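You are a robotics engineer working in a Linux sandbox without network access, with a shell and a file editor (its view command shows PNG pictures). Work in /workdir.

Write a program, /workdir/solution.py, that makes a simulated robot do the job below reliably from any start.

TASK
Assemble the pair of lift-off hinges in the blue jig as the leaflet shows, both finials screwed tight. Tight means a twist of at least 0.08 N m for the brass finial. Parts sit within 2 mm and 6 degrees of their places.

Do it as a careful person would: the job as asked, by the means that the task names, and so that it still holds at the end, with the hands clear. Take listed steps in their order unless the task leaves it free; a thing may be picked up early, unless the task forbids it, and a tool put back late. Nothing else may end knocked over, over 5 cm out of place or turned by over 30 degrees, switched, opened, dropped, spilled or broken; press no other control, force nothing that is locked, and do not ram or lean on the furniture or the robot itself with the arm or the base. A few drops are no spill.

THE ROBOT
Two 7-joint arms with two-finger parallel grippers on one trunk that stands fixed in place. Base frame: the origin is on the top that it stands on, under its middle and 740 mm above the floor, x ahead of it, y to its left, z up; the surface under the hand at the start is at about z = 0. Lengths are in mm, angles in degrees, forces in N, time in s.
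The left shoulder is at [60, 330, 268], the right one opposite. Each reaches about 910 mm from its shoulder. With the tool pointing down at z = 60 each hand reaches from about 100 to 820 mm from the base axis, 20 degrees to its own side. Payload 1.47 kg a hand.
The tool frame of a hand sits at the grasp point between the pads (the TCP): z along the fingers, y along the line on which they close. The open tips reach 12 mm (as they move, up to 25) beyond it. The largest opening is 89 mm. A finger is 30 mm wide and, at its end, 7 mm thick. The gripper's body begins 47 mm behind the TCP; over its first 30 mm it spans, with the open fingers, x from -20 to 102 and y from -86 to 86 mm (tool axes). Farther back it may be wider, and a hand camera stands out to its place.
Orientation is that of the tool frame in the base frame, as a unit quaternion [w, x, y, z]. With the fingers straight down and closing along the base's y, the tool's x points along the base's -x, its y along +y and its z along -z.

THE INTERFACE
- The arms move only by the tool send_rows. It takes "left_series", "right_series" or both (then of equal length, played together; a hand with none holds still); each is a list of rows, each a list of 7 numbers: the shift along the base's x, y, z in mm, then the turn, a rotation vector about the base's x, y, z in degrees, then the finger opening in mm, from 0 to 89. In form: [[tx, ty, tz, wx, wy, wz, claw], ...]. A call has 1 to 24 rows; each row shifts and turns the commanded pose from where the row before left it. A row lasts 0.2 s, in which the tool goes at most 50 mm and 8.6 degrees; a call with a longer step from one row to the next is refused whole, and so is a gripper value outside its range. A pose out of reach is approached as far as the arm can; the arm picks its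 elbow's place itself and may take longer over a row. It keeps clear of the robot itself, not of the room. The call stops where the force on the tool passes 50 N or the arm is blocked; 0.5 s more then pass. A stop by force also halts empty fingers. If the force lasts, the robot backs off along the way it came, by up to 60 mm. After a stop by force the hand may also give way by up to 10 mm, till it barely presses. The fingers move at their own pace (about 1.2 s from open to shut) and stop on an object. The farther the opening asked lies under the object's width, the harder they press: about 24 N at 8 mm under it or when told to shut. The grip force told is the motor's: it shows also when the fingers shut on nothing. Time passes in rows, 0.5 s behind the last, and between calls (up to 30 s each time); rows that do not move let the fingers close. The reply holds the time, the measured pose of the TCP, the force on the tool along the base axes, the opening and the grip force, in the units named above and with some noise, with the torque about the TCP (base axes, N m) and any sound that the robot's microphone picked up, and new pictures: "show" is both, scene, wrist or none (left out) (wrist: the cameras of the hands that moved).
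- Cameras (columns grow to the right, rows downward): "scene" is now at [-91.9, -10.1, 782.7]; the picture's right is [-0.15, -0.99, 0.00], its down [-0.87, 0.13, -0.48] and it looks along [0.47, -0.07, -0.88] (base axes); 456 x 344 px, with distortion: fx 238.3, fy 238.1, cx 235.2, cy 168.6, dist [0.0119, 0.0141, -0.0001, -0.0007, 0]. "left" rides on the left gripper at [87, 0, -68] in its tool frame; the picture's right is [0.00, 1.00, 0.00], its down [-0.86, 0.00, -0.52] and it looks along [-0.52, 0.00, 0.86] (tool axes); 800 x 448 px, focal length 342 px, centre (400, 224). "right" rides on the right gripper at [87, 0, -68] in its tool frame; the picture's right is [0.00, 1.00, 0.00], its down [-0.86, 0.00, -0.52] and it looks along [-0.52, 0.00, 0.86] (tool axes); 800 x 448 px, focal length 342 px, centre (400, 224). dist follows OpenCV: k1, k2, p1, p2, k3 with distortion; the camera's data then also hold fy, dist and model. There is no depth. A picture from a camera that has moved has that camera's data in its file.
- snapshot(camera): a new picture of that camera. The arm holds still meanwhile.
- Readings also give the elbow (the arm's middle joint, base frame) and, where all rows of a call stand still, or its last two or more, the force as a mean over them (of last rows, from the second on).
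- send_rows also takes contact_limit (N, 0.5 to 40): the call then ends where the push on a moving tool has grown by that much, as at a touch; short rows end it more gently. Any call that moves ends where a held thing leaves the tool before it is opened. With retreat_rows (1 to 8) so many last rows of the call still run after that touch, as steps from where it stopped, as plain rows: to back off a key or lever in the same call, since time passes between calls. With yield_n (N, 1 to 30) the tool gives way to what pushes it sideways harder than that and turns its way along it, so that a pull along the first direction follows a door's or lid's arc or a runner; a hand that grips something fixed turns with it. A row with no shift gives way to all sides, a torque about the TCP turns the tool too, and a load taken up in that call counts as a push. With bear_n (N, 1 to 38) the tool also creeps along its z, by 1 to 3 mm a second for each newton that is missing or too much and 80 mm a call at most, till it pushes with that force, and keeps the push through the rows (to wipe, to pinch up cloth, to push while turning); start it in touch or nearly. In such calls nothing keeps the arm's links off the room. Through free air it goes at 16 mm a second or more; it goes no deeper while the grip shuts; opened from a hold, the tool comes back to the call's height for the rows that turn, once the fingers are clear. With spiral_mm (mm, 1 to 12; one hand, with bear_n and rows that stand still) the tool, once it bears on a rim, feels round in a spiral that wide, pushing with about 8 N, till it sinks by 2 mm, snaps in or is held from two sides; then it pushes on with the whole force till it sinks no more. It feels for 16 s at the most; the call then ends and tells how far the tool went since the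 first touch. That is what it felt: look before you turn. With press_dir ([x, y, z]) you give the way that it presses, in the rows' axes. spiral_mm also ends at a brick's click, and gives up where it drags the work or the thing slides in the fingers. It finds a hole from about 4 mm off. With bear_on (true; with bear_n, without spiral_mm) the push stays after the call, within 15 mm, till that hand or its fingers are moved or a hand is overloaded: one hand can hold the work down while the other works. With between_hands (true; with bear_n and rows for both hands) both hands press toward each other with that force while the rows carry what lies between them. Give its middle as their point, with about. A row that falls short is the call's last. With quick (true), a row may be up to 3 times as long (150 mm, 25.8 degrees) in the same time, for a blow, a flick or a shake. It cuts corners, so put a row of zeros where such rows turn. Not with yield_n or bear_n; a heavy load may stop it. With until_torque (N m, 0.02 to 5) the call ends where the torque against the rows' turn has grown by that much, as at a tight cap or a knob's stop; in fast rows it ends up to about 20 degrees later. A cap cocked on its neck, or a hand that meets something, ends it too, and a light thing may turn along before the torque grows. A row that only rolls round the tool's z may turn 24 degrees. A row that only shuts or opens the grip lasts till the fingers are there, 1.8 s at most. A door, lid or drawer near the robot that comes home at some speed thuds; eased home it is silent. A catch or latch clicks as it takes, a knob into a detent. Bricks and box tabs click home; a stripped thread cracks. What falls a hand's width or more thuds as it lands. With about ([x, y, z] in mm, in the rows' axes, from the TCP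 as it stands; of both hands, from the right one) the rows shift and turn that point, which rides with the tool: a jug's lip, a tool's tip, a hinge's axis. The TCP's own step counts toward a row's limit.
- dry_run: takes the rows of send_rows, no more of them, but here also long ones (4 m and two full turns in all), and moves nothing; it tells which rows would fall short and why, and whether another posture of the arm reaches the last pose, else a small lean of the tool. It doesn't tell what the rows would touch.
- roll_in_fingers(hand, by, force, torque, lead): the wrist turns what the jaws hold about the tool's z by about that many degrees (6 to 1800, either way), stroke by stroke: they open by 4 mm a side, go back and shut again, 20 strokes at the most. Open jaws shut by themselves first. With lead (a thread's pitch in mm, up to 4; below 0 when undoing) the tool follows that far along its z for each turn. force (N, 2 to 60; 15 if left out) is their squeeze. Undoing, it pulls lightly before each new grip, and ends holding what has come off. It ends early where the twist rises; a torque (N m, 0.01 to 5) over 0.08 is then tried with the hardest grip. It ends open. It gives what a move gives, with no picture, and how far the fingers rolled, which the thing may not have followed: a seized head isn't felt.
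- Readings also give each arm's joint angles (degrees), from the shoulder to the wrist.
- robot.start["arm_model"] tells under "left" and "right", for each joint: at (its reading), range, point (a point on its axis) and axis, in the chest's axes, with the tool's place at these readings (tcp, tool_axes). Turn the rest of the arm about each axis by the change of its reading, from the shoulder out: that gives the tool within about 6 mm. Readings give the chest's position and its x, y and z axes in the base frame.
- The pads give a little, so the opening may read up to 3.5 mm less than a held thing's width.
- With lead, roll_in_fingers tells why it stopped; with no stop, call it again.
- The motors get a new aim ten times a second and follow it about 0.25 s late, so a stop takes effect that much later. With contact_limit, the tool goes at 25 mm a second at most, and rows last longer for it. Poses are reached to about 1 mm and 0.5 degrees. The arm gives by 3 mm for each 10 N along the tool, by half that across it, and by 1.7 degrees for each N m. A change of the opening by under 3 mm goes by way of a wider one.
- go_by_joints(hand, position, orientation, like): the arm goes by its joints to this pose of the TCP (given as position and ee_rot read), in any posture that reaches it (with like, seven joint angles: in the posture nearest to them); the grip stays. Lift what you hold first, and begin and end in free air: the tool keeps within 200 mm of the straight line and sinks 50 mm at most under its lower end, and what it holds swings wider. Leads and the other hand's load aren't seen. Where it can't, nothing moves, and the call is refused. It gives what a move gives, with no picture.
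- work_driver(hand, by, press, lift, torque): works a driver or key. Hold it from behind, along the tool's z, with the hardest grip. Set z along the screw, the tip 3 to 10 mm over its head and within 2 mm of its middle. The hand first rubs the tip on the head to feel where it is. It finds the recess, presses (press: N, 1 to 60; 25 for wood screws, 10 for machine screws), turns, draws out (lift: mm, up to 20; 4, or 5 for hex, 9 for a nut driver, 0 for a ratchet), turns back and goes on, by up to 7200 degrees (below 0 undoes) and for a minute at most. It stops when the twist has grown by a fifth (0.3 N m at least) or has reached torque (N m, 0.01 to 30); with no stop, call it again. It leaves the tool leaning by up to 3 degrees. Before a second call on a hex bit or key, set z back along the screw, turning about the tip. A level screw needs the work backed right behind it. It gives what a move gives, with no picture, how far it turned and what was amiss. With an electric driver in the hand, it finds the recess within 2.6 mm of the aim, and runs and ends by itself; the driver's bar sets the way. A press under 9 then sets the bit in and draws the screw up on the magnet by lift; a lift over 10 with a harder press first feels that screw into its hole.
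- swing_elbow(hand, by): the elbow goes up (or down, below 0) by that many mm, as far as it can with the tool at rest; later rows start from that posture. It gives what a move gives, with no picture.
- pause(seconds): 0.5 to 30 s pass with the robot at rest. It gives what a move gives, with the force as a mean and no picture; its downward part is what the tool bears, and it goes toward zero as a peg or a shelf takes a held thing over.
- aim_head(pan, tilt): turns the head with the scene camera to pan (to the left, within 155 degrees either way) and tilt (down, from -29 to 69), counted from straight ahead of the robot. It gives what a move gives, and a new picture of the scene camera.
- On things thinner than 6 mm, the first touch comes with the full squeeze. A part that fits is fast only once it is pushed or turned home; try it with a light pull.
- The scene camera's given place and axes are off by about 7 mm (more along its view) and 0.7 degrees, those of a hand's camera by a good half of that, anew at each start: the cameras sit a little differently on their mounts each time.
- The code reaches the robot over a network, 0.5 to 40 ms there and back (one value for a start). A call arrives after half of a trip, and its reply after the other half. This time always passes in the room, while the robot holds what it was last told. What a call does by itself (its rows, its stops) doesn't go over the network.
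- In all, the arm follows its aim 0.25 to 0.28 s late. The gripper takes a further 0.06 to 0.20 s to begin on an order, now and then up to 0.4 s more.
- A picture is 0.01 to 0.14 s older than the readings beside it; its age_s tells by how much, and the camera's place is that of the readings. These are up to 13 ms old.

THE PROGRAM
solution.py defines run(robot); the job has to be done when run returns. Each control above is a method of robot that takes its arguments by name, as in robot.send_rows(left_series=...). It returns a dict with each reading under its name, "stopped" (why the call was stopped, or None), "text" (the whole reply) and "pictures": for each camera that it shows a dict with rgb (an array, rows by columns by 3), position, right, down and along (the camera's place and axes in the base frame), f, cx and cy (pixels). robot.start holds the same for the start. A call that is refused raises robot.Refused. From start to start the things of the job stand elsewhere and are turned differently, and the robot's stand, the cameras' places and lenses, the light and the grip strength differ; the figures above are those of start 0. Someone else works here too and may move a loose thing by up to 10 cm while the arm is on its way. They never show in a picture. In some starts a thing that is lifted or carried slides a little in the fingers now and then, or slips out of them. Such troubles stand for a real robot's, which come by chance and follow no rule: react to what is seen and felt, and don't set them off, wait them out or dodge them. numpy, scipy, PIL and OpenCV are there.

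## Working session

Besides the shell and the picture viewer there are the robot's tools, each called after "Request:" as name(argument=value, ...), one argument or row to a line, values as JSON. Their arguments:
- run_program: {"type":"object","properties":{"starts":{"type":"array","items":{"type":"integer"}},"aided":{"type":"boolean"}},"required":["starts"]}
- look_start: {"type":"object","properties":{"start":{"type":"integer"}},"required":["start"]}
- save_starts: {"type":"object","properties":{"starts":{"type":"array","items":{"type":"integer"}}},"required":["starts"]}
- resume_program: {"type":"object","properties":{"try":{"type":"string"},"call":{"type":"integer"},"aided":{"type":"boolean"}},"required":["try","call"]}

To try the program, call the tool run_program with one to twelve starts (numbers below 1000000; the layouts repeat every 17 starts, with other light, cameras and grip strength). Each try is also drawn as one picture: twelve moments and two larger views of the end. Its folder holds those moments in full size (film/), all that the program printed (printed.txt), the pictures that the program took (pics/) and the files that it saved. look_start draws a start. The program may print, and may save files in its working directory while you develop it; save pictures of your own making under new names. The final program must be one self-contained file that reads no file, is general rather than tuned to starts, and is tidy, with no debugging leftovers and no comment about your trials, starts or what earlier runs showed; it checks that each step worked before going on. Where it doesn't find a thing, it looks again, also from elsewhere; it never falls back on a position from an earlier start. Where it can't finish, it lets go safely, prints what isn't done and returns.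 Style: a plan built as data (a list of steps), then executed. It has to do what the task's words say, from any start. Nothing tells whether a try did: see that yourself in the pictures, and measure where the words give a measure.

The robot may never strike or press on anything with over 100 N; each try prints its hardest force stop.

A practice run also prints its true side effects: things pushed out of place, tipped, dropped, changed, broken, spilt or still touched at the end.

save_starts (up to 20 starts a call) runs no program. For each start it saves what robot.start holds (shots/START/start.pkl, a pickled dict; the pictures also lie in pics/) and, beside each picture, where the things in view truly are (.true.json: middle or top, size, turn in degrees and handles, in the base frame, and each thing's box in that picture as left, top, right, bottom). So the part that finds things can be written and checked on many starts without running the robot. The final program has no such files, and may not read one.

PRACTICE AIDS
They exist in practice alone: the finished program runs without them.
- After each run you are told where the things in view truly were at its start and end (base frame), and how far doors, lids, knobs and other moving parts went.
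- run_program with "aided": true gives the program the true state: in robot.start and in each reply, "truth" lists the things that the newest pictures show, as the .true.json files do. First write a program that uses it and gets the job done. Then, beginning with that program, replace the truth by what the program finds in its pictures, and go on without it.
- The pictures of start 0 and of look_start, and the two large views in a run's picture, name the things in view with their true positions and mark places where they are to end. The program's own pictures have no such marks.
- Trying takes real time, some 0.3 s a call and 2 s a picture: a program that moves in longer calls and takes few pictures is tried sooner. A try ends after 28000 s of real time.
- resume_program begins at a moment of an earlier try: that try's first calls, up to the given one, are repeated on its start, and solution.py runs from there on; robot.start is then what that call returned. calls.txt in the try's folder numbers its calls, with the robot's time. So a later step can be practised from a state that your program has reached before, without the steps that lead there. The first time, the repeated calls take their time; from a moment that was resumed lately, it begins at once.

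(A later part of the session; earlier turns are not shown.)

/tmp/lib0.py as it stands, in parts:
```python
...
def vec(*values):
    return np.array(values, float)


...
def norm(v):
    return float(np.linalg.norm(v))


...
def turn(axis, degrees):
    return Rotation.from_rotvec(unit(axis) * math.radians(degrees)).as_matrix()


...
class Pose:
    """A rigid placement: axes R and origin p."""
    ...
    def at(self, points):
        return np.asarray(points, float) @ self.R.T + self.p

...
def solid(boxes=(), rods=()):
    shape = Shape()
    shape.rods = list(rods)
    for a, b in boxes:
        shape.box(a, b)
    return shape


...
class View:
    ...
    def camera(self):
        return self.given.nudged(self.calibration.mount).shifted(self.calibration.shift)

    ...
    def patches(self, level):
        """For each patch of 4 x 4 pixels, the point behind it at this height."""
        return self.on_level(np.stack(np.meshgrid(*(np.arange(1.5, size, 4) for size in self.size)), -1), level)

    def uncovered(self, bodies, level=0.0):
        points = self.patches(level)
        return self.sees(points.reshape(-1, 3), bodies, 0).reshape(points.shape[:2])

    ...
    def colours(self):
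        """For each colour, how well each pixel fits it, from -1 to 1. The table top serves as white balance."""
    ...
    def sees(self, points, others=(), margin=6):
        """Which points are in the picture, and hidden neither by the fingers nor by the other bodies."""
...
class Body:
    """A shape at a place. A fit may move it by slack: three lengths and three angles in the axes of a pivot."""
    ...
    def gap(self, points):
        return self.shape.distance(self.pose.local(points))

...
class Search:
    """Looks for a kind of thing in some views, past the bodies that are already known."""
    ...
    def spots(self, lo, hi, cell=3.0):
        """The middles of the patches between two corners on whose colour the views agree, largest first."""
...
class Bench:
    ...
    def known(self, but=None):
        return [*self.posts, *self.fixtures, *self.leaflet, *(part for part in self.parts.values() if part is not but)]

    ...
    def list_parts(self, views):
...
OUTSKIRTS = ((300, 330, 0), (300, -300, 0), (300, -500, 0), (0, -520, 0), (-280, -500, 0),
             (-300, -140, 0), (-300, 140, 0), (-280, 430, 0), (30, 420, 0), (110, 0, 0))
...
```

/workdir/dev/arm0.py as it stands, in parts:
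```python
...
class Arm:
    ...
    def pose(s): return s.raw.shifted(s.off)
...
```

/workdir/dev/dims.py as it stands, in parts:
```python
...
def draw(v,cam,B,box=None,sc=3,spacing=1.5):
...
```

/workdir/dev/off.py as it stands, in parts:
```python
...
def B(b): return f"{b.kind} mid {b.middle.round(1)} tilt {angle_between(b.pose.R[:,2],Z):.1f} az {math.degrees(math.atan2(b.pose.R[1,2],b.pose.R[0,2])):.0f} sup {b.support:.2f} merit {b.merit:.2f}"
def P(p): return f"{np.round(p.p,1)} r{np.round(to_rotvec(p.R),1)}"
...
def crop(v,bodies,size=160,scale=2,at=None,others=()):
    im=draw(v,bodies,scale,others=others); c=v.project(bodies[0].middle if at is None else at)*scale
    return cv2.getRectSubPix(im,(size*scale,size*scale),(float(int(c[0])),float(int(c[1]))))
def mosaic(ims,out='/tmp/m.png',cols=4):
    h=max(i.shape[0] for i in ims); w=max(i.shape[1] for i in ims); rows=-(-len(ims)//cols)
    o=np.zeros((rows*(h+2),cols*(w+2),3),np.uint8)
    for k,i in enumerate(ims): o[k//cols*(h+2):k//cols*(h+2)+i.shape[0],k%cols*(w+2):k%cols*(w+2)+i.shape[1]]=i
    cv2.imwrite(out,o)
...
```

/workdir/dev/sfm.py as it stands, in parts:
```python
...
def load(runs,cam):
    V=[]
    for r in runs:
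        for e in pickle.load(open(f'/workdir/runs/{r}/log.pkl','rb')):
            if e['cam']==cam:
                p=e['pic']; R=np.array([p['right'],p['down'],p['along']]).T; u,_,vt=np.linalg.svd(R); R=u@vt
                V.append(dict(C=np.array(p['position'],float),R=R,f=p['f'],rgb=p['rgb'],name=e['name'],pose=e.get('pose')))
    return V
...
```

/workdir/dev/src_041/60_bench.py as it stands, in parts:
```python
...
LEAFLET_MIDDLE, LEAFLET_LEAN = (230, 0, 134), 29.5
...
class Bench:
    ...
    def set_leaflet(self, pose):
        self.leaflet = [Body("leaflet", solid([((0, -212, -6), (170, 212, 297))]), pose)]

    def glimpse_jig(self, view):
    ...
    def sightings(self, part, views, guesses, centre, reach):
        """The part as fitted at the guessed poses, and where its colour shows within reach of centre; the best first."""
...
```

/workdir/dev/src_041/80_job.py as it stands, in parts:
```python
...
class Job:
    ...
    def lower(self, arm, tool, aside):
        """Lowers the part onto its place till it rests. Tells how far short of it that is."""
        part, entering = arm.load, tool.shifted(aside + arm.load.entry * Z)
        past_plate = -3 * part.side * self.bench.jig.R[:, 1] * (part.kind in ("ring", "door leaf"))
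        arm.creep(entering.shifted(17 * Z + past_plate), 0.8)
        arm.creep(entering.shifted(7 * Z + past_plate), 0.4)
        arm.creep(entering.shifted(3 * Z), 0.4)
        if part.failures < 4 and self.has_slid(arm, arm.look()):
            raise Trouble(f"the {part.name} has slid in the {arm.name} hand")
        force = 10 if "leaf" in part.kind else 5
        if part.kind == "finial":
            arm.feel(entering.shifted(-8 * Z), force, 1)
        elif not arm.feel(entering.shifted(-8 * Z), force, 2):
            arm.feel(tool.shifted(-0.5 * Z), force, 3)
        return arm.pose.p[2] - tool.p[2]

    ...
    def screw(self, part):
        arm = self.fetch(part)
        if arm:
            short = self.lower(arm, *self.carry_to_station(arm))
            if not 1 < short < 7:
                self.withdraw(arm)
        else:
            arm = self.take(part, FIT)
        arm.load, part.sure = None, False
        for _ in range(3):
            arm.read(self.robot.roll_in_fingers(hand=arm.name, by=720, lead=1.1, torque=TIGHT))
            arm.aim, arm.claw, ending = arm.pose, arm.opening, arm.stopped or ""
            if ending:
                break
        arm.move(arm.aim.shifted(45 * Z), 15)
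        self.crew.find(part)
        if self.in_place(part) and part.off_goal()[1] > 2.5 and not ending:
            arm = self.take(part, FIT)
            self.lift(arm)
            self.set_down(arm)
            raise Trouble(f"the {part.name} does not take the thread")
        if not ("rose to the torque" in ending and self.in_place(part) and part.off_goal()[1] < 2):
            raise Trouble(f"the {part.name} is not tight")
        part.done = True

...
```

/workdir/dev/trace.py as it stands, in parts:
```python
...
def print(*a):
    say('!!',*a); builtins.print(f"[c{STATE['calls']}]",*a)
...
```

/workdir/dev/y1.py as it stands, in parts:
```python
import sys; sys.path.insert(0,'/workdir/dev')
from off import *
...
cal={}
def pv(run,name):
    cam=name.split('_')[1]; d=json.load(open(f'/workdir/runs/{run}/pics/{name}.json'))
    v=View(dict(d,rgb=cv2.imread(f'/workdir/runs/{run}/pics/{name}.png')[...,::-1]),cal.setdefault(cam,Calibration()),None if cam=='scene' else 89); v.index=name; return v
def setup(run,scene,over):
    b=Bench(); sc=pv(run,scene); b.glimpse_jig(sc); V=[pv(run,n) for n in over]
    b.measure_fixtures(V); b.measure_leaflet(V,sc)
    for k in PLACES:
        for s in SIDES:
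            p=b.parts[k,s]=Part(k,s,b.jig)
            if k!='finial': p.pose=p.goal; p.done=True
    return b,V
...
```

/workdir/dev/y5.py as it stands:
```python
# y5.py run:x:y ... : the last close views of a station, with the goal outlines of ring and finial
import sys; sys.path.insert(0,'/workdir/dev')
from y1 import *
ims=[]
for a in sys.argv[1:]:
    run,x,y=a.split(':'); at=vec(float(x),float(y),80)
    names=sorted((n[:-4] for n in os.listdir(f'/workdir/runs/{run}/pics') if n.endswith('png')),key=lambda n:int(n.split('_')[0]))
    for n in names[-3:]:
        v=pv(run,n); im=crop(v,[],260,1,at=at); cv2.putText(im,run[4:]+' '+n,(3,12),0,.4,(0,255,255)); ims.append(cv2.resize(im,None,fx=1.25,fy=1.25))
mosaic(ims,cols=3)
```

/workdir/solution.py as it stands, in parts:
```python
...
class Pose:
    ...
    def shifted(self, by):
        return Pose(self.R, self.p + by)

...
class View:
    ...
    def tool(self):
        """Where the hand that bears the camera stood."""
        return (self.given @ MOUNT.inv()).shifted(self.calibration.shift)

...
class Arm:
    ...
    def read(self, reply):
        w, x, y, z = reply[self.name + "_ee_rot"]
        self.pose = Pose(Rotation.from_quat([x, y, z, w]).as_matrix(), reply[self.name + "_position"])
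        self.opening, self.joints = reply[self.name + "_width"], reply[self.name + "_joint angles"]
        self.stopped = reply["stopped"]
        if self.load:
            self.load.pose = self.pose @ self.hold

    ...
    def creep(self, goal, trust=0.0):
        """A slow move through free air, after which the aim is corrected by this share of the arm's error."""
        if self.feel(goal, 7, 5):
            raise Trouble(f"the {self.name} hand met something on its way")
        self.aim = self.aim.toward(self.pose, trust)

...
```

Request:
resume_program(
  try="048_start142",
  call=344,
  aided=true,
)

```text
start 142: the program crashed; ended at 476 s after 28 calls; force stops 0; side effects: lift finial is still touched; picture: runs/050_start142/film.png
truly, at the start (base frame, mm): frame leaf middle [350.0, 119.0, 58.0], turned 90.0 degrees; door leaf middle [304.0, 231.0, 9.0], turned -18.0 degrees; frame leaf middle [350.0, -359.0, 58.0], turned -90.0 degrees; door leaf middle [421.0, -478.0, 9.0], turned 79.0 degrees; brass finial middle [405.0, -107.0, 13.0], turned -105.0 degrees; leaflet middle [571.0, -81.0, 133.0], turned -96.0 degrees
truly, at the end (base frame, mm): frame leaf middle [330.0, -33.0, 60.0], turned 90.0 degrees; brass bearing ring middle [330.0, -54.0, 60.0], turned -135.0 degrees; door leaf middle [330.0, -69.0, 60.0], turned -90.0 degrees; frame leaf middle [330.0, -207.0, 60.0], turned -90.0 degrees; brass bearing ring middle [330.0, -185.0, 60.0], turned 41.0 degrees; door leaf middle [330.0, -170.0, 60.0], turned 90.0 degrees; brass finial middle [331.0, -53.0, 122.0], turned -78.0 degrees; leaflet middle [571.0, -81.0, 133.0], turned -96.0 degrees; grooved roller middle [310.0, 410.0, 9.0], turned -90.0 degrees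; grooved roller middle [242.0, 445.0, 9.0], turned -90.0 degrees; grooved roller middle [310.0, 480.0, 9.0], turned -90.0 degrees; black bridge plate middle [400.0, 470.0, 21.0], turned -90.0 degrees; grooved roller middle [242.0, 515.0, 9.0], turned -90.0 degrees; grooved roller middle [310.0, 550.0, 9.0], turned -90.0 degrees; brass thumb nut middle [225.0, 690.0, 9.0], turned -90.0 degrees
top [329.4 -54.2 175. ] [('door leaf', 10.0), ('brass finial', 140.0)]
down 8 [330.  -55.3 152. ] [('door leaf', 10.0), ('brass finial', 115.0)]
   up [329.7 -54.6 160.1] [('door leaf', 10.0), ('brass finial', 123.0)]
down 6 [329.5 -53.8 149. ] [('door leaf', 10.0), ('brass finial', 112.0)]
   up [329.9 -55.2 157.8] [('door leaf', 10.0), ('brass finial', 121.0)]
down 5 [329.8 -55.8 148.2] [('door leaf', 10.0), ('brass finial', 111.0)]
   up [329.7 -54.5 156.5] [('door leaf', 10.0), ('brass finial', 119.0)]
down 4 [329.7 -54.3 148.1] [('door leaf', 10.0), ('brass finial', 111.0)]
   up [329.9 -54.7 155.7] [('door leaf', 10.0), ('brass finial', 119.0)]
down 3 [330.4 -55.  146.6] [('door leaf', 10.0), ('brass finial', 109.0)]
   up [330.4 -54.9 154.2] [('door leaf', 18.0), ('brass finial', 117.0)]
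Traceback (most recent call last):
  File "solution.py", line 2122, in run
    r.creep(top.shifted((h+4-30)*Z)); r.creep(top.shifted((h-30)*Z)); tell(f'down {h}')
                                      ~~~~~~~^^^^^^^^^^^^^^^^^^^^^^^
  File "solution.py", line 927, in creep
    raise Trouble(f"the {self.name} hand met something on its way")
<run_path>.Trouble: the right hand met something on its way
```

```bash
cd /workdir && cp dev/solution_048.py solution.py
```

```text
(no output)
```

```bash
cd /workdir && python3 - <<'EOF'
p='/workdir/src/80_job.py'; s=open(p).read()
def sub(a,b):
    global s
    assert s.count(a)==1,a
    s=s.replace(a,b)
sub('''        """Lowers the part onto its place till it rests. Tells how far short of it that is."""
        part, entering = arm.load, tool.shifted(aside + arm.load.entry * Z)
''','''        """Lowers the part onto its place till it rests. Tells how far short of it that is.

        A finial gets its last look higher up: once its thread has caught, lifting it would bring the door leaf along.
        """
        part, entering = arm.load, tool.shifted(aside + arm.load.entry * Z)
        poised = entering.shifted((8 if part.kind == "finial" else 3) * Z)
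''')
sub('entering.shifted(17 * Z + past_plate)','poised.shifted(14 * Z + past_plate)')
sub('entering.shifted(7 * Z + past_plate)','poised.shifted(4 * Z + past_plate)')
sub('arm.creep(entering.shifted(3 * Z), 0.4)','arm.creep(poised, 0.4)')
sub('''            if not 1 < short < 7:
''','''            if short < 1:
''')
open(p,'w').write(s)
EOF
python3 dev/lint.py && cat src/[1-9]*.py > solution.py && cp solution.py dev/solution_051.py && diff dev/solution_048.py solution.py
```

```text
unused ['run']
undefined set()
1934c1934,1937
<         """Lowers the part onto its place till it rests. Tells how far short of it that is."""
---
>         """Lowers the part onto its place till it rests. Tells how far short of it that is.
> 
>         A finial gets its last look higher up: once its thread has caught, lifting it would bring the door leaf along.
>         """
1935a1939
>         poised = entering.shifted((8 if part.kind == "finial" else 3) * Z)
1937,1939c1941,1943
<         arm.creep(entering.shifted(17 * Z + past_plate), 0.8)
<         arm.creep(entering.shifted(7 * Z + past_plate), 0.4)
<         arm.creep(entering.shifted(3 * Z), 0.4)
---
>         arm.creep(poised.shifted(14 * Z + past_plate), 0.8)
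>         arm.creep(poised.shifted(4 * Z + past_plate), 0.4)
>         arm.creep(poised, 0.4)
1980c1984
<             if not 1 < short < 7:
---
>             if short < 1:
```

Request:
run_program(
  starts=[142,150,151,152,153,154],
)

```text
start 142: the program ran to its end; ended at 767 s after 438 calls; force stops 0; side effects: none; picture: runs/051_start142/film.png
truly, at the start (base frame, mm): frame leaf middle [350.0, 119.0, 58.0], turned 90.0 degrees; door leaf middle [304.0, 231.0, 9.0], turned -18.0 degrees; frame leaf middle [350.0, -359.0, 58.0], turned -90.0 degrees; door leaf middle [421.0, -478.0, 9.0], turned 79.0 degrees; brass finial middle [405.0, -107.0, 13.0], turned -105.0 degrees; leaflet middle [571.0, -81.0, 133.0], turned -96.0 degrees
truly, at the end (base frame, mm): frame leaf middle [330.0, -33.0, 60.0], turned 90.0 degrees; brass bearing ring middle [330.0, -54.0, 60.0], turned -135.0 degrees; door leaf middle [330.0, -70.0, 60.0], turned -89.0 degrees; frame leaf middle [330.0, -207.0, 60.0], turned -90.0 degrees; steel pivot pin middle [330.0, -186.0, 60.0], turned -58.0 degrees; brass bearing ring middle [330.0, -186.0, 60.0], turned 41.0 degrees; door leaf middle [330.0, -170.0, 60.0], turned 91.0 degrees; brass finial middle [330.0, -54.0, 118.0], turned 107.0 degrees; grooved roller middle [310.0, 410.0, 9.0], turned -90.0 degrees; grooved roller middle [242.0, 445.0, 9.0], turned -90.0 degrees; grooved roller middle [310.0, 480.0, 9.0], turned -90.0 degrees; black bridge plate middle [400.0, 470.0, 21.0], turned -90.0 degrees; grooved roller middle [242.0, 515.0, 9.0], turned -90.0 degrees; grooved roller middle [310.0, 550.0, 9.0], turned -90.0 degrees; guide pillar middle [185.0, -820.0, 54.0], turned -90.0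 degrees; hole punch middle [135.0, -820.0, 29.0], turned -90.0 degrees

start 150: the program ran to its end; ended at 724 s after 412 calls; force stops 0; side effects: none; picture: runs/051_start150/film.png
truly, at the start (base frame, mm): frame leaf middle [300.0, 169.0, 58.0], turned 90.0 degrees; door leaf middle [360.0, 171.0, 5.0], turned 6.0 degrees; frame leaf middle [300.0, -309.0, 58.0], turned -90.0 degrees; door leaf middle [354.0, -468.0, 9.0], turned -131.0 degrees; leaflet middle [481.0, -165.0, 133.0], turned -94.0 degrees
truly, at the end (base frame, mm): frame leaf middle [280.0, 17.0, 60.0], turned 90.0 degrees; brass bearing ring middle [280.0, -4.0, 60.0], turned 172.0 degrees; door leaf middle [280.0, -20.0, 60.0], turned -91.0 degrees; frame leaf middle [280.0, -157.0, 60.0], turned -90.0 degrees; steel pivot pin middle [280.0, -136.0, 60.0], turned -13.0 degrees; brass bearing ring middle [280.0, -136.0, 60.0], turned 36.0 degrees; door leaf middle [280.0, -120.0, 60.0], turned 89.0 degrees; brass finial middle [280.0, -136.0, 118.0], turned -111.0 degrees; brass finial middle [280.0, -4.0, 118.0], turned -148.0 degrees; grooved roller middle [260.0, 460.0, 9.0], turned -90.0 degrees; black bridge plate middle [350.0, 520.0, 21.0], turned -90.0 degrees; grooved roller middle [260.0, 530.0, 9.0], turned -90.0 degrees; grooved roller middle [260.0, 600.0, 9.0], turned -90.0 degrees; guide pillar middle [135.0, -770.0, 54.0], turned -90.0 degrees; hole punch middle [85.0, -770.0, 29.0], turned -90.0 degrees; guide pillar middle [135.0, -830.0, 54.0], turned -90.0 degrees

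start 151: the program ran to its end; ended at 733 s after 419 calls; force stops 0; side effects: none; picture: runs/051_start151/film.png
truly, at the start (base frame, mm): frame leaf middle [350.0, 269.0, 58.0], turned 90.0 degrees; steel pivot pin middle [245.0, 225.0, 46.0], turned -90.0 degrees; door leaf middle [453.0, 381.0, 5.0], turned -110.0 degrees; frame leaf middle [350.0, -209.0, 58.0], turned -90.0 degrees; steel pivot pin middle [245.0, -165.0, 46.0], turned -90.0 degrees; door leaf middle [216.0, -323.0, 5.0], turned -52.0 degrees; brass finial middle [440.0, 131.0, 13.0], turned -67.0 degrees; leaflet middle [595.0, 2.0, 133.0], turned -92.0 degrees
truly, at the end (base frame, mm): frame leaf middle [330.0, 117.0, 60.0], turned 90.0 degrees; brass bearing ring middle [330.0, 96.0, 60.0], turned -162.0 degrees; door leaf middle [330.0, 80.0, 60.0], turned -89.0 degrees; frame leaf middle [330.0, -57.0, 60.0], turned -90.0 degrees; brass bearing ring middle [330.0, -36.0, 60.0], turned 29.0 degrees; door leaf middle [330.0, -20.0, 60.0], turned 91.0 degrees; brass finial middle [330.0, 96.0, 118.0], turned 89.0 degrees; brass finial middle [331.0, -36.0, 118.0], turned -120.0 degrees; grooved roller middle [310.0, 560.0, 9.0], turned -90.0 degrees; grooved roller middle [242.0, 595.0, 9.0], turned -90.0 degrees; grooved roller middle [310.0, 630.0, 9.0], turned -90.0 degrees; black bridge plate middle [400.0, 620.0, 21.0], turned -90.0 degrees; grooved roller middle [242.0, 665.0, 9.0], turned -90.0 degrees; guide pillar middle [185.0, -670.0, 54.0], turned -90.0 degrees; grooved roller middle [310.0, 700.0, 9.0], turned -90.0 degrees; hole punch middle [135.0, -670.0, 29.0], turned -90.0 degrees

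start 152: the program ran to its end; ended at 801 s after 502 calls; force stops 0; side effects: none; picture: runs/051_start152/film.png
truly, at the start (base frame, mm): frame leaf middle [350.0, 219.0, 58.0], turned 90.0 degrees; door leaf middle [438.0, 327.0, 5.0], turned 118.0 degrees; frame leaf middle [350.0, -259.0, 58.0], turned -90.0 degrees; door leaf middle [366.0, -411.0, 9.0], turned 111.0 degrees; brass finial middle [387.0, -284.0, 13.0], turned 10.0 degrees; leaflet middle [568.0, -121.0, 133.0], turned -91.0 degrees; grooved roller middle [310.0, 510.0, 9.0], turned -90.0 degrees; black bridge plate middle [400.0, 570.0, 21.0], turned -90.0 degrees; grooved roller middle [242.0, 545.0, 9.0], turned -90.0 degrees
truly, at the end (base frame, mm): frame leaf middle [330.0, 67.0, 60.0], turned 90.0 degrees; brass bearing ring middle [330.0, 46.0, 60.0], turned -158.0 degrees; door leaf middle [330.0, 30.0, 60.0], turned -90.0 degrees; frame leaf middle [330.0, -107.0, 60.0], turned -90.0 degrees; brass bearing ring middle [330.0, -87.0, 60.0], turned -56.0 degrees; door leaf middle [330.0, -71.0, 60.0], turned 91.0 degrees; brass finial middle [330.0, 46.0, 118.0], turned 4.0 degrees; brass finial middle [330.0, -87.0, 118.0], turned -78.0 degrees; grooved roller middle [310.0, 510.0, 9.0], turned -90.0 degrees; grooved roller middle [242.0, 545.0, 9.0], turned -90.0 degrees; grooved roller middle [310.0, 580.0, 9.0], turned -90.0 degrees; black bridge plate middle [400.0, 570.0, 21.0], turned -90.0 degrees; grooved roller middle [242.0, 615.0, 9.0], turned -90.0 degrees; guide pillar middle [185.0, -720.0, 54.0], turned -90.0 degrees; grooved roller middle [310.0, 650.0, 9.0], turned -90.0 degrees; hole punch middle [135.0, -720.0, 29.0], turned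 -90.0 degrees
seat: the left pin has slid in the left hand

start 153: the program ran to its end; ended at 676 s after 381 calls; force stops 0; side effects: none; picture: runs/051_start153/film.png
truly, at the start (base frame, mm): frame leaf middle [350.0, 169.0, 58.0], turned 90.0 degrees; steel pivot pin middle [245.0, 125.0, 46.0], turned -90.0 degrees; door leaf middle [271.0, 269.0, 7.0], turned 69.0 degrees; frame leaf middle [350.0, -309.0, 58.0], turned -90.0 degrees; steel pivot pin middle [245.0, -265.0, 46.0], turned -90.0 degrees; door leaf middle [373.0, -471.0, 5.0], turned -67.0 degrees; brass finial middle [408.0, 295.0, 13.0], turned -129.0 degrees; brass finial middle [446.0, -269.0, 13.0], turned 63.0 degrees; leaflet middle [590.0, -154.0, 133.0], turned -95.0 degrees
truly, at the end (base frame, mm): frame leaf middle [330.0, 17.0, 60.0], turned 90.0 degrees; brass bearing ring middle [330.0, -4.0, 60.0], turned -141.0 degrees; door leaf middle [330.0, -20.0, 60.0], turned -89.0 degrees; frame leaf middle [330.0, -157.0, 60.0], turned -90.0 degrees; brass bearing ring middle [330.0, -136.0, 60.0], turned -74.0 degrees; door leaf middle [330.0, -121.0, 60.0], turned 91.0 degrees; brass finial middle [330.0, -4.0, 118.0], turned -21.0 degrees; brass finial middle [331.0, -137.0, 118.0], turned -112.0 degrees; grooved roller middle [310.0, 460.0, 9.0], turned -90.0 degrees; grooved roller middle [242.0, 495.0, 9.0], turned -90.0 degrees; grooved roller middle [310.0, 530.0, 9.0], turned -90.0 degrees; black bridge plate middle [400.0, 520.0, 21.0], turned -90.0 degrees; grooved roller middle [242.0, 565.0, 9.0], turned -90.0 degrees; grooved roller middle [310.0, 600.0, 9.0], turned -90.0 degrees; guide pillar middle [185.0, -770.0, 54.0], turned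 -90.0 degrees; hole punch middle [135.0, -770.0, 29.0], turned -90.0 degrees

start 154: the program ran to its end; ended at 937 s after 528 calls; force stops 0; side effects: none; picture: runs/051_start154/film.png
truly, at the start (base frame, mm): frame leaf middle [300.0, 219.0, 58.0], turned 90.0 degrees; door leaf middle [368.0, 160.0, 5.0], turned 28.0 degrees; frame leaf middle [300.0, -259.0, 58.0], turned -90.0 degrees; door leaf middle [364.0, -393.0, 8.0], turned 58.0 degrees; brass finial middle [259.0, 332.0, 8.0], turned -92.0 degrees; brass finial middle [385.0, -366.0, 13.0], turned -16.0 degrees; leaflet middle [545.0, -12.0, 133.0], turned -85.0 degrees; grooved roller middle [260.0, 510.0, 9.0], turned -90.0 degrees; black bridge plate middle [350.0, 570.0, 21.0], turned -90.0 degrees
truly, at the end (base frame, mm): frame leaf middle [280.0, 67.0, 60.0], turned 90.0 degrees; brass bearing ring middle [280.0, 46.0, 60.0], turned 29.0 degrees; door leaf middle [280.0, 30.0, 60.0], turned -90.0 degrees; frame leaf middle [280.0, -107.0, 60.0], turned -90.0 degrees; door leaf middle [280.0, -70.0, 60.0], turned 91.0 degrees; brass finial middle [280.0, 46.0, 118.0], turned 46.0 degrees; brass finial middle [280.0, -86.0, 118.0], turned 151.0 degrees; grooved roller middle [260.0, 510.0, 9.0], turned -90.0 degrees; black bridge plate middle [350.0, 570.0, 21.0], turned -90.0 degrees; grooved roller middle [192.0, 545.0, 9.0], turned -90.0 degrees; grooved roller middle [260.0, 580.0, 9.0], turned -90.0 degrees; grooved roller middle [192.0, 615.0, 9.0], turned -90.0 degrees; grooved roller middle [260.0, 650.0, 9.0], turned -90.0 degrees; guide pillar middle [135.0, -720.0, 54.0], turned -90.0 degrees; hole punch middle [85.0, -720.0, 29.0], turned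 -90.0 degrees; guide pillar middle [135.0, -780.0, 54.0], turned -90.0 degrees
```

```bash
cd /workdir && python3 dev/y5.py 051_start142:330:-186 051_start154:280:-86 && cmp solution.py dev/solution_051.py
```

```text
(no output)
```

View /tmp/m.png

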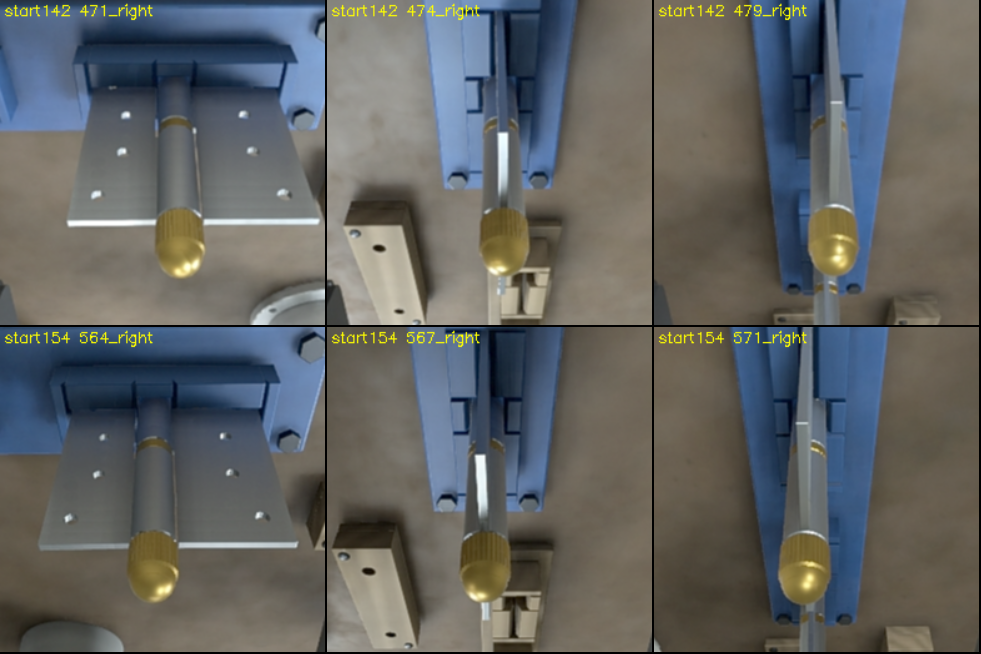

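Request:
run_program(
  starts=[155,156,157,158,159,160],
)

```text
start 155: the program ran to its end; ended at 1386 s after 743 calls; force stops 0; side effects: none; picture: runs/052_start155/film.png
truly, at the start (base frame, mm): frame leaf middle [350.0, 169.0, 58.0], turned 90.0 degrees; steel pivot pin middle [245.0, 125.0, 46.0], turned -90.0 degrees; door leaf middle [118.0, 60.0, 5.0], turned -179.0 degrees; frame leaf middle [350.0, -309.0, 58.0], turned -90.0 degrees; steel pivot pin middle [245.0, -265.0, 46.0], turned -90.0 degrees; door leaf middle [224.0, -432.0, 5.0], turned -68.0 degrees; brass finial middle [350.0, 316.0, 8.0], turned 179.0 degrees; brass finial middle [322.0, -76.0, 21.0], turned 141.0 degrees; leaflet middle [580.0, -103.0, 133.0], turned -97.0 degrees; grooved roller middle [310.0, 460.0, 9.0], turned -90.0 degrees
truly, at the end (base frame, mm): frame leaf middle [330.0, 17.0, 60.0], turned 90.0 degrees; door leaf middle [330.0, -19.0, 60.0], turned -89.0 degrees; frame leaf middle [330.0, -157.0, 60.0], turned -89.0 degrees; brass bearing ring middle [330.0, -136.0, 60.0], turned -43.0 degrees; door leaf middle [330.0, -120.0, 60.0], turned 91.0 degrees; brass finial middle [330.0, -3.0, 118.0], turned -159.0 degrees; brass finial middle [330.0, -136.0, 118.0], turned 135.0 degrees; grooved roller middle [310.0, 460.0, 9.0], turned -90.0 degrees; grooved roller middle [242.0, 495.0, 9.0], turned -90.0 degrees; grooved roller middle [310.0, 530.0, 9.0], turned -90.0 degrees; black bridge plate middle [400.0, 520.0, 21.0], turned -90.0 degrees; grooved roller middle [242.0, 565.0, 9.0], turned -90.0 degrees; grooved roller middle [310.0, 600.0, 9.0], turned -90.0 degrees; guide pillar middle [185.0, -770.0, 54.0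], turned -90.0 degrees; hole punch middle [135.0, -770.0, 29.0], turned -90.0 degrees; guide pillar middle [185.0, -830.0, 54.0], turned -90.0 degrees
seat: the right door leaf has slipped out of the right hand
screw: the right hand met something on its way

start 156: the program ran to its end; ended at 743 s after 416 calls; force stops 0; side effects: none; picture: runs/052_start156/film.png
truly, at the start (base frame, mm): frame leaf middle [300.0, 169.0, 58.0], turned 90.0 degrees; steel pivot pin middle [195.0, 125.0, 46.0], turned -90.0 degrees; door leaf middle [305.0, 72.0, 18.0], turned 102.0 degrees; frame leaf middle [300.0, -309.0, 58.0], turned -90.0 degrees; steel pivot pin middle [195.0, -265.0, 46.0], turned -90.0 degrees; door leaf middle [356.0, -178.0, 8.0], turned -120.0 degrees; brass finial middle [358.0, -55.0, 13.0], turned -140.0 degrees; brass finial middle [381.0, -281.0, 13.0], turned 69.0 degrees; leaflet middle [536.0, -124.0, 133.0], turned -86.0 degrees
truly, at the end (base frame, mm): frame leaf middle [280.0, 17.0, 60.0], turned 89.0 degrees; brass bearing ring middle [280.0, -4.0, 60.0], turned -157.0 degrees; door leaf middle [280.0, -20.0, 60.0], turned -89.0 degrees; frame leaf middle [280.0, -157.0, 60.0], turned -90.0 degrees; steel pivot pin middle [280.0, -137.0, 60.0], turned -30.0 degrees; brass bearing ring middle [280.0, -136.0, 60.0], turned -6.0 degrees; door leaf middle [280.0, -121.0, 60.0], turned 91.0 degrees; brass finial middle [280.0, -4.0, 118.0], turned 73.0 degrees; brass finial middle [280.0, -137.0, 118.0], turned -79.0 degrees; grooved roller middle [260.0, 460.0, 9.0], turned -90.0 degrees; black bridge plate middle [350.0, 520.0, 21.0], turned -90.0 degrees; grooved roller middle [260.0, 530.0, 9.0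], turned -90.0 degrees; grooved roller middle [192.0, 565.0, 9.0], turned -90.0 degrees; grooved roller middle [260.0, 600.0, 9.0], turned -90.0 degrees; guide pillar middle [135.0, -770.0, 54.0], turned -90.0 degrees; hole punch middle [85.0, -770.0, 29.0], turned -90.0 degrees

start 157: the program ran to its end; ended at 757 s after 483 calls; force stops 0; side effects: none; picture: runs/052_start157/film.png
truly, at the start (base frame, mm): frame leaf middle [350.0, 319.0, 58.0], turned 90.0 degrees; door leaf middle [186.0, 260.0, 5.0], turned 30.0 degrees; frame leaf middle [350.0, -159.0, 58.0], turned -90.0 degrees; door leaf middle [425.0, 4.0, 5.0], turned 168.0 degrees; brass finial middle [439.0, -239.0, 13.0], turned 81.0 degrees; leaflet middle [579.0, 33.0, 133.0], turned -91.0 degrees; black bridge plate middle [400.0, 670.0, 21.0], turned -90.0 degrees
truly, at the end (base frame, mm): frame leaf middle [330.0, 166.0, 60.0], turned 90.0 degrees; brass bearing ring middle [331.0, 146.0, 60.0], turned 122.0 degrees; door leaf middle [330.0, 130.0, 60.0], turned -89.0 degrees; frame leaf middle [330.0, -7.0, 60.0], turned -90.0 degrees; brass bearing ring middle [330.0, 13.0, 60.0], turned -44.0 degrees; door leaf middle [330.0, 29.0, 60.0], turned 90.0 degrees; brass finial middle [330.0, 146.0, 118.0], turned 123.0 degrees; brass finial middle [330.0, 13.0, 118.0], turned -10.0 degrees; grooved roller middle [310.0, 610.0, 9.0], turned -90.0 degrees; grooved roller middle [242.0, 645.0, 9.0], turned -90.0 degrees; grooved roller middle [310.0, 680.0, 9.0], turned -90.0 degrees; black bridge plate middle [400.0, 670.0, 21.0], turned -90.0 degrees; guide pillar middle [185.0, -620.0, 54.0], turned -90.0 degrees; grooved roller middle [242.0,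 715.0, 9.0], turned -90.0 degrees; grooved roller middle [310.0, 750.0, 9.0], turned -90.0 degrees; hole punch middle [135.0, -620.0, 29.0], turned -90.0 degrees
seat: no arm finds a way there

start 158: the program ran to its end; ended at 807 s after 473 calls; force stops 0; side effects: none; picture: runs/052_start158/film.png
truly, at the start (base frame, mm): frame leaf middle [350.0, 169.0, 58.0], turned 90.0 degrees; steel pivot pin middle [245.0, 125.0, 46.0], turned -90.0 degrees; door leaf middle [215.0, 285.0, 5.0], turned -58.0 degrees; frame leaf middle [350.0, -309.0, 58.0], turned -90.0 degrees; steel pivot pin middle [245.0, -265.0, 46.0], turned -90.0 degrees; door leaf middle [177.0, -425.0, 5.0], turned 137.0 degrees; brass finial middle [270.0, -65.0, 13.0], turned 163.0 degrees; brass finial middle [401.0, -329.0, 13.0], turned 118.0 degrees; leaflet middle [527.0, -65.0, 133.0], turned -99.0 degrees
truly, at the end (base frame, mm): frame leaf middle [330.0, 17.0, 60.0], turned 90.0 degrees; brass bearing ring middle [330.0, -4.0, 60.0], turned -173.0 degrees; door leaf middle [330.0, -20.0, 60.0], turned -89.0 degrees; frame leaf middle [330.0, -157.0, 60.0], turned -90.0 degrees; brass bearing ring middle [329.0, -137.0, 60.0], turned -60.0 degrees; door leaf middle [330.0, -121.0, 60.0], turned 91.0 degrees; brass finial middle [329.0, -4.0, 118.0], turned -105.0 degrees; brass finial middle [330.0, -137.0, 118.0], turned 31.0 degrees; grooved roller middle [310.0, 460.0, 9.0], turned -90.0 degrees; grooved roller middle [242.0, 495.0, 9.0], turned -90.0 degrees; grooved roller middle [310.0, 530.0, 9.0], turned -90.0 degrees; black bridge plate middle [400.0, 520.0, 21.0], turned -90.0 degrees; grooved roller middle [242.0, 565.0, 9.0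], turned -90.0 degrees; grooved roller middle [310.0, 600.0, 9.0], turned -90.0 degrees; guide pillar middle [185.0, -770.0, 54.0], turned -90.0 degrees; hole punch middle [135.0, -770.0, 29.0], turned -90.0 degrees
seat: no arm finds a way there

start 159: the program ran to its end; ended at 5052 s after 2782 calls; force stops 0; side effects: none; picture: runs/052_start159/film.png
truly, at the start (base frame, mm): frame leaf middle [350.0, 119.0, 58.0], turned 90.0 degrees; door leaf middle [304.0, 231.0, 9.0], turned -18.0 degrees; frame leaf middle [350.0, -359.0, 58.0], turned -90.0 degrees; door leaf middle [421.0, -478.0, 9.0], turned 79.0 degrees; brass finial middle [405.0, -107.0, 13.0], turned -105.0 degrees; leaflet middle [571.0, -81.0, 133.0], turned -96.0 degrees
truly, at the end (base frame, mm): frame leaf middle [350.0, 119.0, 58.0], turned 90.0 degrees; steel pivot pin middle [245.0, 75.0, 46.0], turned -90.0 degrees; brass bearing ring middle [251.0, 141.0, 27.0], turned -105.0 degrees; door leaf middle [631.0, 154.0, 7.0], turned -129.0 degrees; frame leaf middle [350.0, -359.0, 58.0], turned -90.0 degrees; steel pivot pin middle [245.0, -315.0, 46.0], turned -90.0 degrees; brass bearing ring middle [244.0, -347.0, 27.0], turned -95.0 degrees; door leaf middle [421.0, -478.0, 9.0], turned 79.0 degrees; brass finial middle [405.0, -107.0, 13.0], turned -105.0 degrees; brass finial middle [328.0, -510.0, 13.0], turned -125.0 degrees; grooved roller middle [310.0, 410.0, 9.0], turned -90.0 degrees; grooved roller middle [242.0, 445.0, 9.0], turned -90.0 degrees; grooved roller middle [310.0, 480.0, 9.0], turned -90.0 degrees; black bridge plate middle [400.0, 470.0, 21.0], turned -90.0 degrees; grooved roller middle [242.0, 515.0, 9.0], turned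 -90.0 degrees; grooved roller middle [310.0, 550.0, 9.0], turned -90.0 degrees
make_room: the left door leaf has slipped out of the left hand
make_room: the left door leaf is not where it was
make_room: the left door leaf is nowhere to be seen
make_room: the left door leaf is nowhere to be seen
make_room: the left door leaf is nowhere to be seen
make_room: the left door leaf is nowhere to be seen
make_room: the left door leaf is nowhere to be seen
make_room: the left door leaf is nowhere to be seen
make_room: the left door leaf is nowhere to be seen
make_room: the left door leaf is nowhere to be seen
make_room: the left door leaf is nowhere to be seen
make_room: the left door leaf is nowhere to be seen
make_room: the left door leaf is nowhere to be seen
make_room: the left door leaf is nowhere to be seen
Not done: make_room left door leaf, make_room right door leaf, seat left frame leaf, seat right frame leaf, seat left pin, seat right pin, seat left ring, seat right ring, seat left door leaf, seat right door leaf, screw left finial, screw right finial, check left finial, check right finial

start 160: the program ran to its end; ended at 1093 s after 588 calls; force stops 0; side effects: none; picture: runs/052_start160/film.png
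truly, at the start (base frame, mm): frame leaf middle [350.0, 319.0, 58.0], turned 90.0 degrees; door leaf middle [397.0, 212.0, 9.0], turned -154.0 degrees; frame leaf middle [350.0, -159.0, 58.0], turned -90.0 degrees; door leaf middle [234.0, -273.0, 5.0], turned 83.0 degrees; brass finial middle [382.0, 471.0, 13.0], turned -127.0 degrees; brass finial middle [208.0, -203.0, 13.0], turned 46.0 degrees; leaflet middle [531.0, 178.0, 133.0], turned -81.0 degrees; grooved roller middle [310.0, 610.0, 9.0], turned -90.0 degrees; black bridge plate middle [400.0, 670.0, 21.0], turned -90.0 degrees; grooved roller middle [310.0, 680.0, 9.0], turned -90.0 degrees
truly, at the end (base frame, mm): frame leaf middle [330.0, 167.0, 60.0], turned 90.0 degrees; brass bearing ring middle [330.0, 146.0, 60.0], turned -64.0 degrees; door leaf middle [330.0, 130.0, 60.0], turned -89.0 degrees; frame leaf middle [330.0, -7.0, 60.0], turned -89.0 degrees; brass bearing ring middle [330.0, 14.0, 60.0], turned 137.0 degrees; door leaf middle [330.0, 30.0, 60.0], turned 91.0 degrees; brass finial middle [329.0, 146.0, 118.0], turned -97.0 degrees; brass finial middle [330.0, 14.0, 118.0], turned 152.0 degrees; grooved roller middle [310.0, 610.0, 9.0], turned -90.0 degrees; grooved roller middle [242.0, 645.0, 9.0], turned -90.0 degrees; grooved roller middle [310.0, 680.0, 9.0], turned -90.0 degrees; black bridge plate middle [400.0, 670.0, 21.0], turned -90.0 degrees; guide pillar middle [185.0, -620.0, 54.0], turned -90.0 degrees; grooved roller middle [242.0, 715.0, 9.0], turned -90.0 degrees; grooved roller middle [310.0, 750.0, 9.0], turned -90.0 degrees; hole punch middle [135.0, -620.0, 29.0], turned -90.0 degrees
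seat: the left door leaf has slid in the right hand
seat: the right door leaf has slipped out of the right hand
seat: the right hand met something on its way
```

```bash
cd /workdir && cat > dev/y7.py <<'EOF'
import sys; sys.path.insert(0,'/workdir/dev')
from y1 import *
run='052_start159'
names=sorted((n[:-4] for n in os.listdir(f'/workdir/runs/{run}/pics') if n.endswith('png')),key=lambda n:int(n.split('_')[0]))
print(len(names),names[3:40])
b,V=setup(run,names[3],names[4:16])
b.list_parts(V)
part=b.parts['door leaf',1]; at=vec(631,154,7)
print('jig',P(b.jig),'leaflet',P(b.leaflet[0].pose),'gap',b.leaflet[0].gap(at))
ims=[]; seen=[]
for n in names[16:90]:
    v=pv(run,n)
    if v.sees(at[None])[0] and norm(v.camera.p-at)<420:
        seen.append(n); im=crop(v,[],240,1,at=at); cv2.putText(im,f'{n} {norm(v.camera.p-at):.0f} {v.sees(at[None],b.known(part))[0]}',(3,12),0,.45,(0,255,255)); ims.append(im)
print(seen); mosaic(ims[:10],cols=5)
pickle.dump((b,cal,names),open('/tmp/b159.pkl','wb'))
EOF
time python3 dev/y7.py
```

```text
759 ['007_scene', '012_left', '016_left', '019_left', '023_left', '026_left', '029_left', '036_right', '039_right', '043_right', '046_right', '049_right', '053_right', '063_left', '080_left', '083_left', '088_left', '094_left', '100_left', '103_left', '107_left', '110_left', '113_left', '116_left', '123_right', '126_right', '129_right', '133_right', '136_right', '139_right', '146_left', '150_left', '153_left', '159_left', '162_left', '165_left', '169_left']
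jig [ 330.2 -119.5    0. ] r[ 0.  -0.   0.1] leaflet [475.1 -70.3   5.3] r[ 1.4 29.5 -5.4] gap 26.23785819853117
['083_left', '146_left', '204_left', '207_left', '211_left']
real	0m38.881s
user	0m42.157s
sys	0m0.671s
```

View /tmp/m.png

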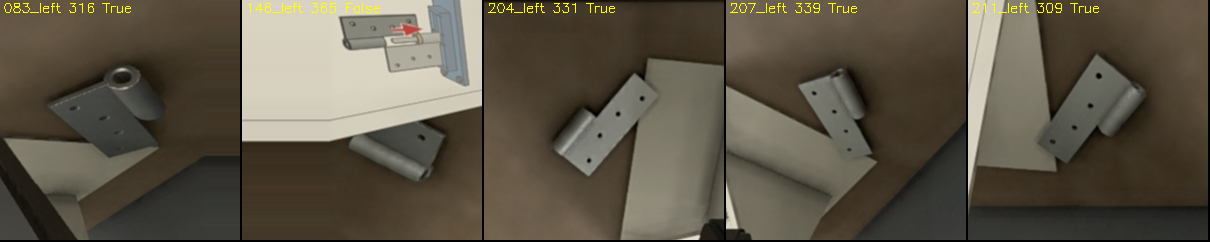

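```bash
cd /workdir && cp -r src dev/src_051 && python3 - <<'EOF'
p='/workdir/src/60_bench.py'; s=open(p).read()
old='''        self.leaflet = [Body("leaflet", solid([((0, -212, -6), (170, 212, 297))]), pose)]
'''
new='''        """The leaning sheet with its prop, and the flat foot behind it, which is as pale as steel."""
        foot = Pose(pose.R @ turn(Y, -LEAFLET_LEAN), pose.p * (1, 1, 0))
        self.leaflet = [Body("leaflet", solid([((0, -212, -6), (170, 212, 297))]), pose),
                        Body("leaflet", solid([((0, -210, 0), (194, 210, 2))]), foot)]
'''
assert old in s; open(p,'w').write(s.replace(old,new))
EOF
cat > dev/y8.py <<'EOF'
import sys; sys.path.insert(0,'/workdir/dev')
from y1 import *
b,c,names=pickle.load(open('/tmp/b159.pkl','rb')); cal.update(c); run='052_start159'
part=b.parts['door leaf',1]; V=[pv(run,n) for n in ('204_left','207_left','211_left')]; spot=b.jig.at(OUTSKIRTS[0])
for new in (0,1):
    if new: b.set_leaflet(b.leaflet[0].pose)
    print('spots',np.round(Search(part.kind,V,b.known(part)).spots((430,10,3),(710,350,51))))
    S=b.sightings(part,V,[],spot,200); print(new,[B(x) for x in S[:3]])
mosaic([crop(v,[S[0],b.leaflet[1]],220,2,at=vec(620,140,5)) for v in V],cols=3)
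EOF
time python3 dev/y8.py
```

```text
spots []
0 ['door leaf mid [439.1 326.6 136.4] tilt 148.3 az 61 sup 0.80 merit 0.20', 'door leaf mid [421.1  85.8 111.9] tilt 47.6 az -49 sup 0.57 merit 0.16']
spots []
1 ['door leaf mid [448.9 322.4 105.6] tilt 103.3 az 12 sup 0.80 merit 0.20', 'door leaf mid [433.5  92.  134.2] tilt 124.8 az 121 sup 0.56 merit 0.16']
real	0m4.617s
user	0m4.694s
sys	0m0.105s
```

View /tmp/m.png

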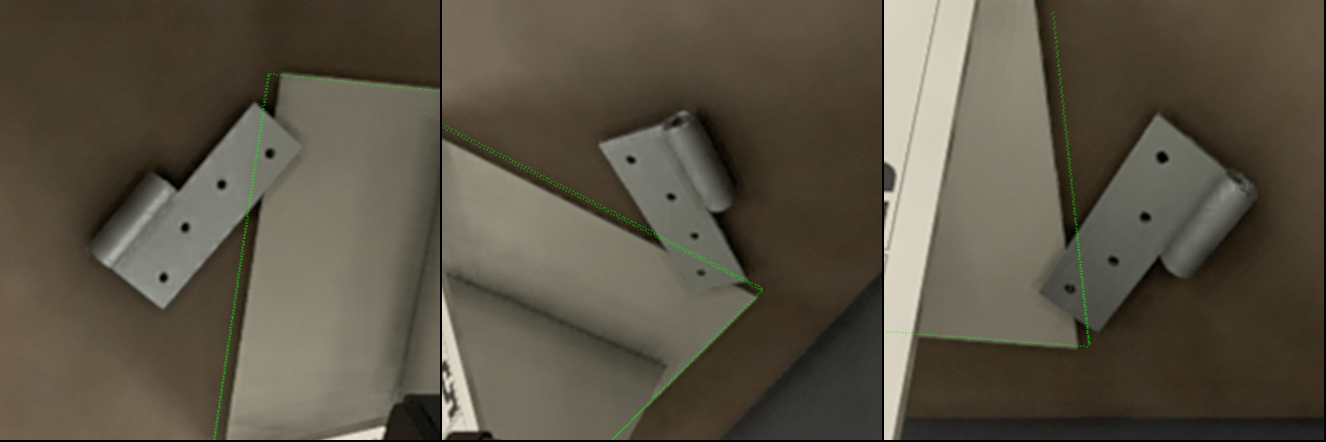

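```bash
cd /workdir && cat > dev/y9.py <<'EOF'
import sys; sys.path.insert(0,'/workdir/dev')
from y1 import *
b,c,names=pickle.load(open('/tmp/b159.pkl','rb')); cal.update(c); run='052_start159'
part=b.parts['door leaf',1]; V=[pv(run,n) for n in ('204_left','207_left','211_left')]
b.set_leaflet(b.leaflet[0].pose); s=Search(part.kind,V,b.known(part)); ims=[]
for v,m in zip(V,s.maps):
    f=v.patches(0); t=(np.abs(f[...,0]-275)<145)&(np.abs(f[...,1])<600)&v.uncovered([])
    im=draw(v,[]); T=cv2.resize(t.astype(np.uint8),(800,448),interpolation=0); im[cv2.morphologyEx(T,cv2.MORPH_GRADIENT,np.ones((5,5)))>0]=(0,0,255)
    print(v.index,t.mean(),np.median(v.rgb[2::4,2::4][t],axis=0) if t.any() else None)
    g=lambda a:cv2.cvtColor((127+127*a.astype(np.float32)).astype(np.uint8),cv2.COLOR_GRAY2BGR)
    ims+=[cv2.resize(x,None,fx=.5,fy=.5,interpolation=cv2.INTER_AREA) for x in (im,g(v.colours['steel']),g(m))]
mosaic(ims,cols=3)
EOF
python3 dev/y9.py
```

```text
204_left 0.07026785714285715 [70. 57. 42.]
207_left 0.12303571428571429 [76. 67. 57.]
211_left 0.0 None
```

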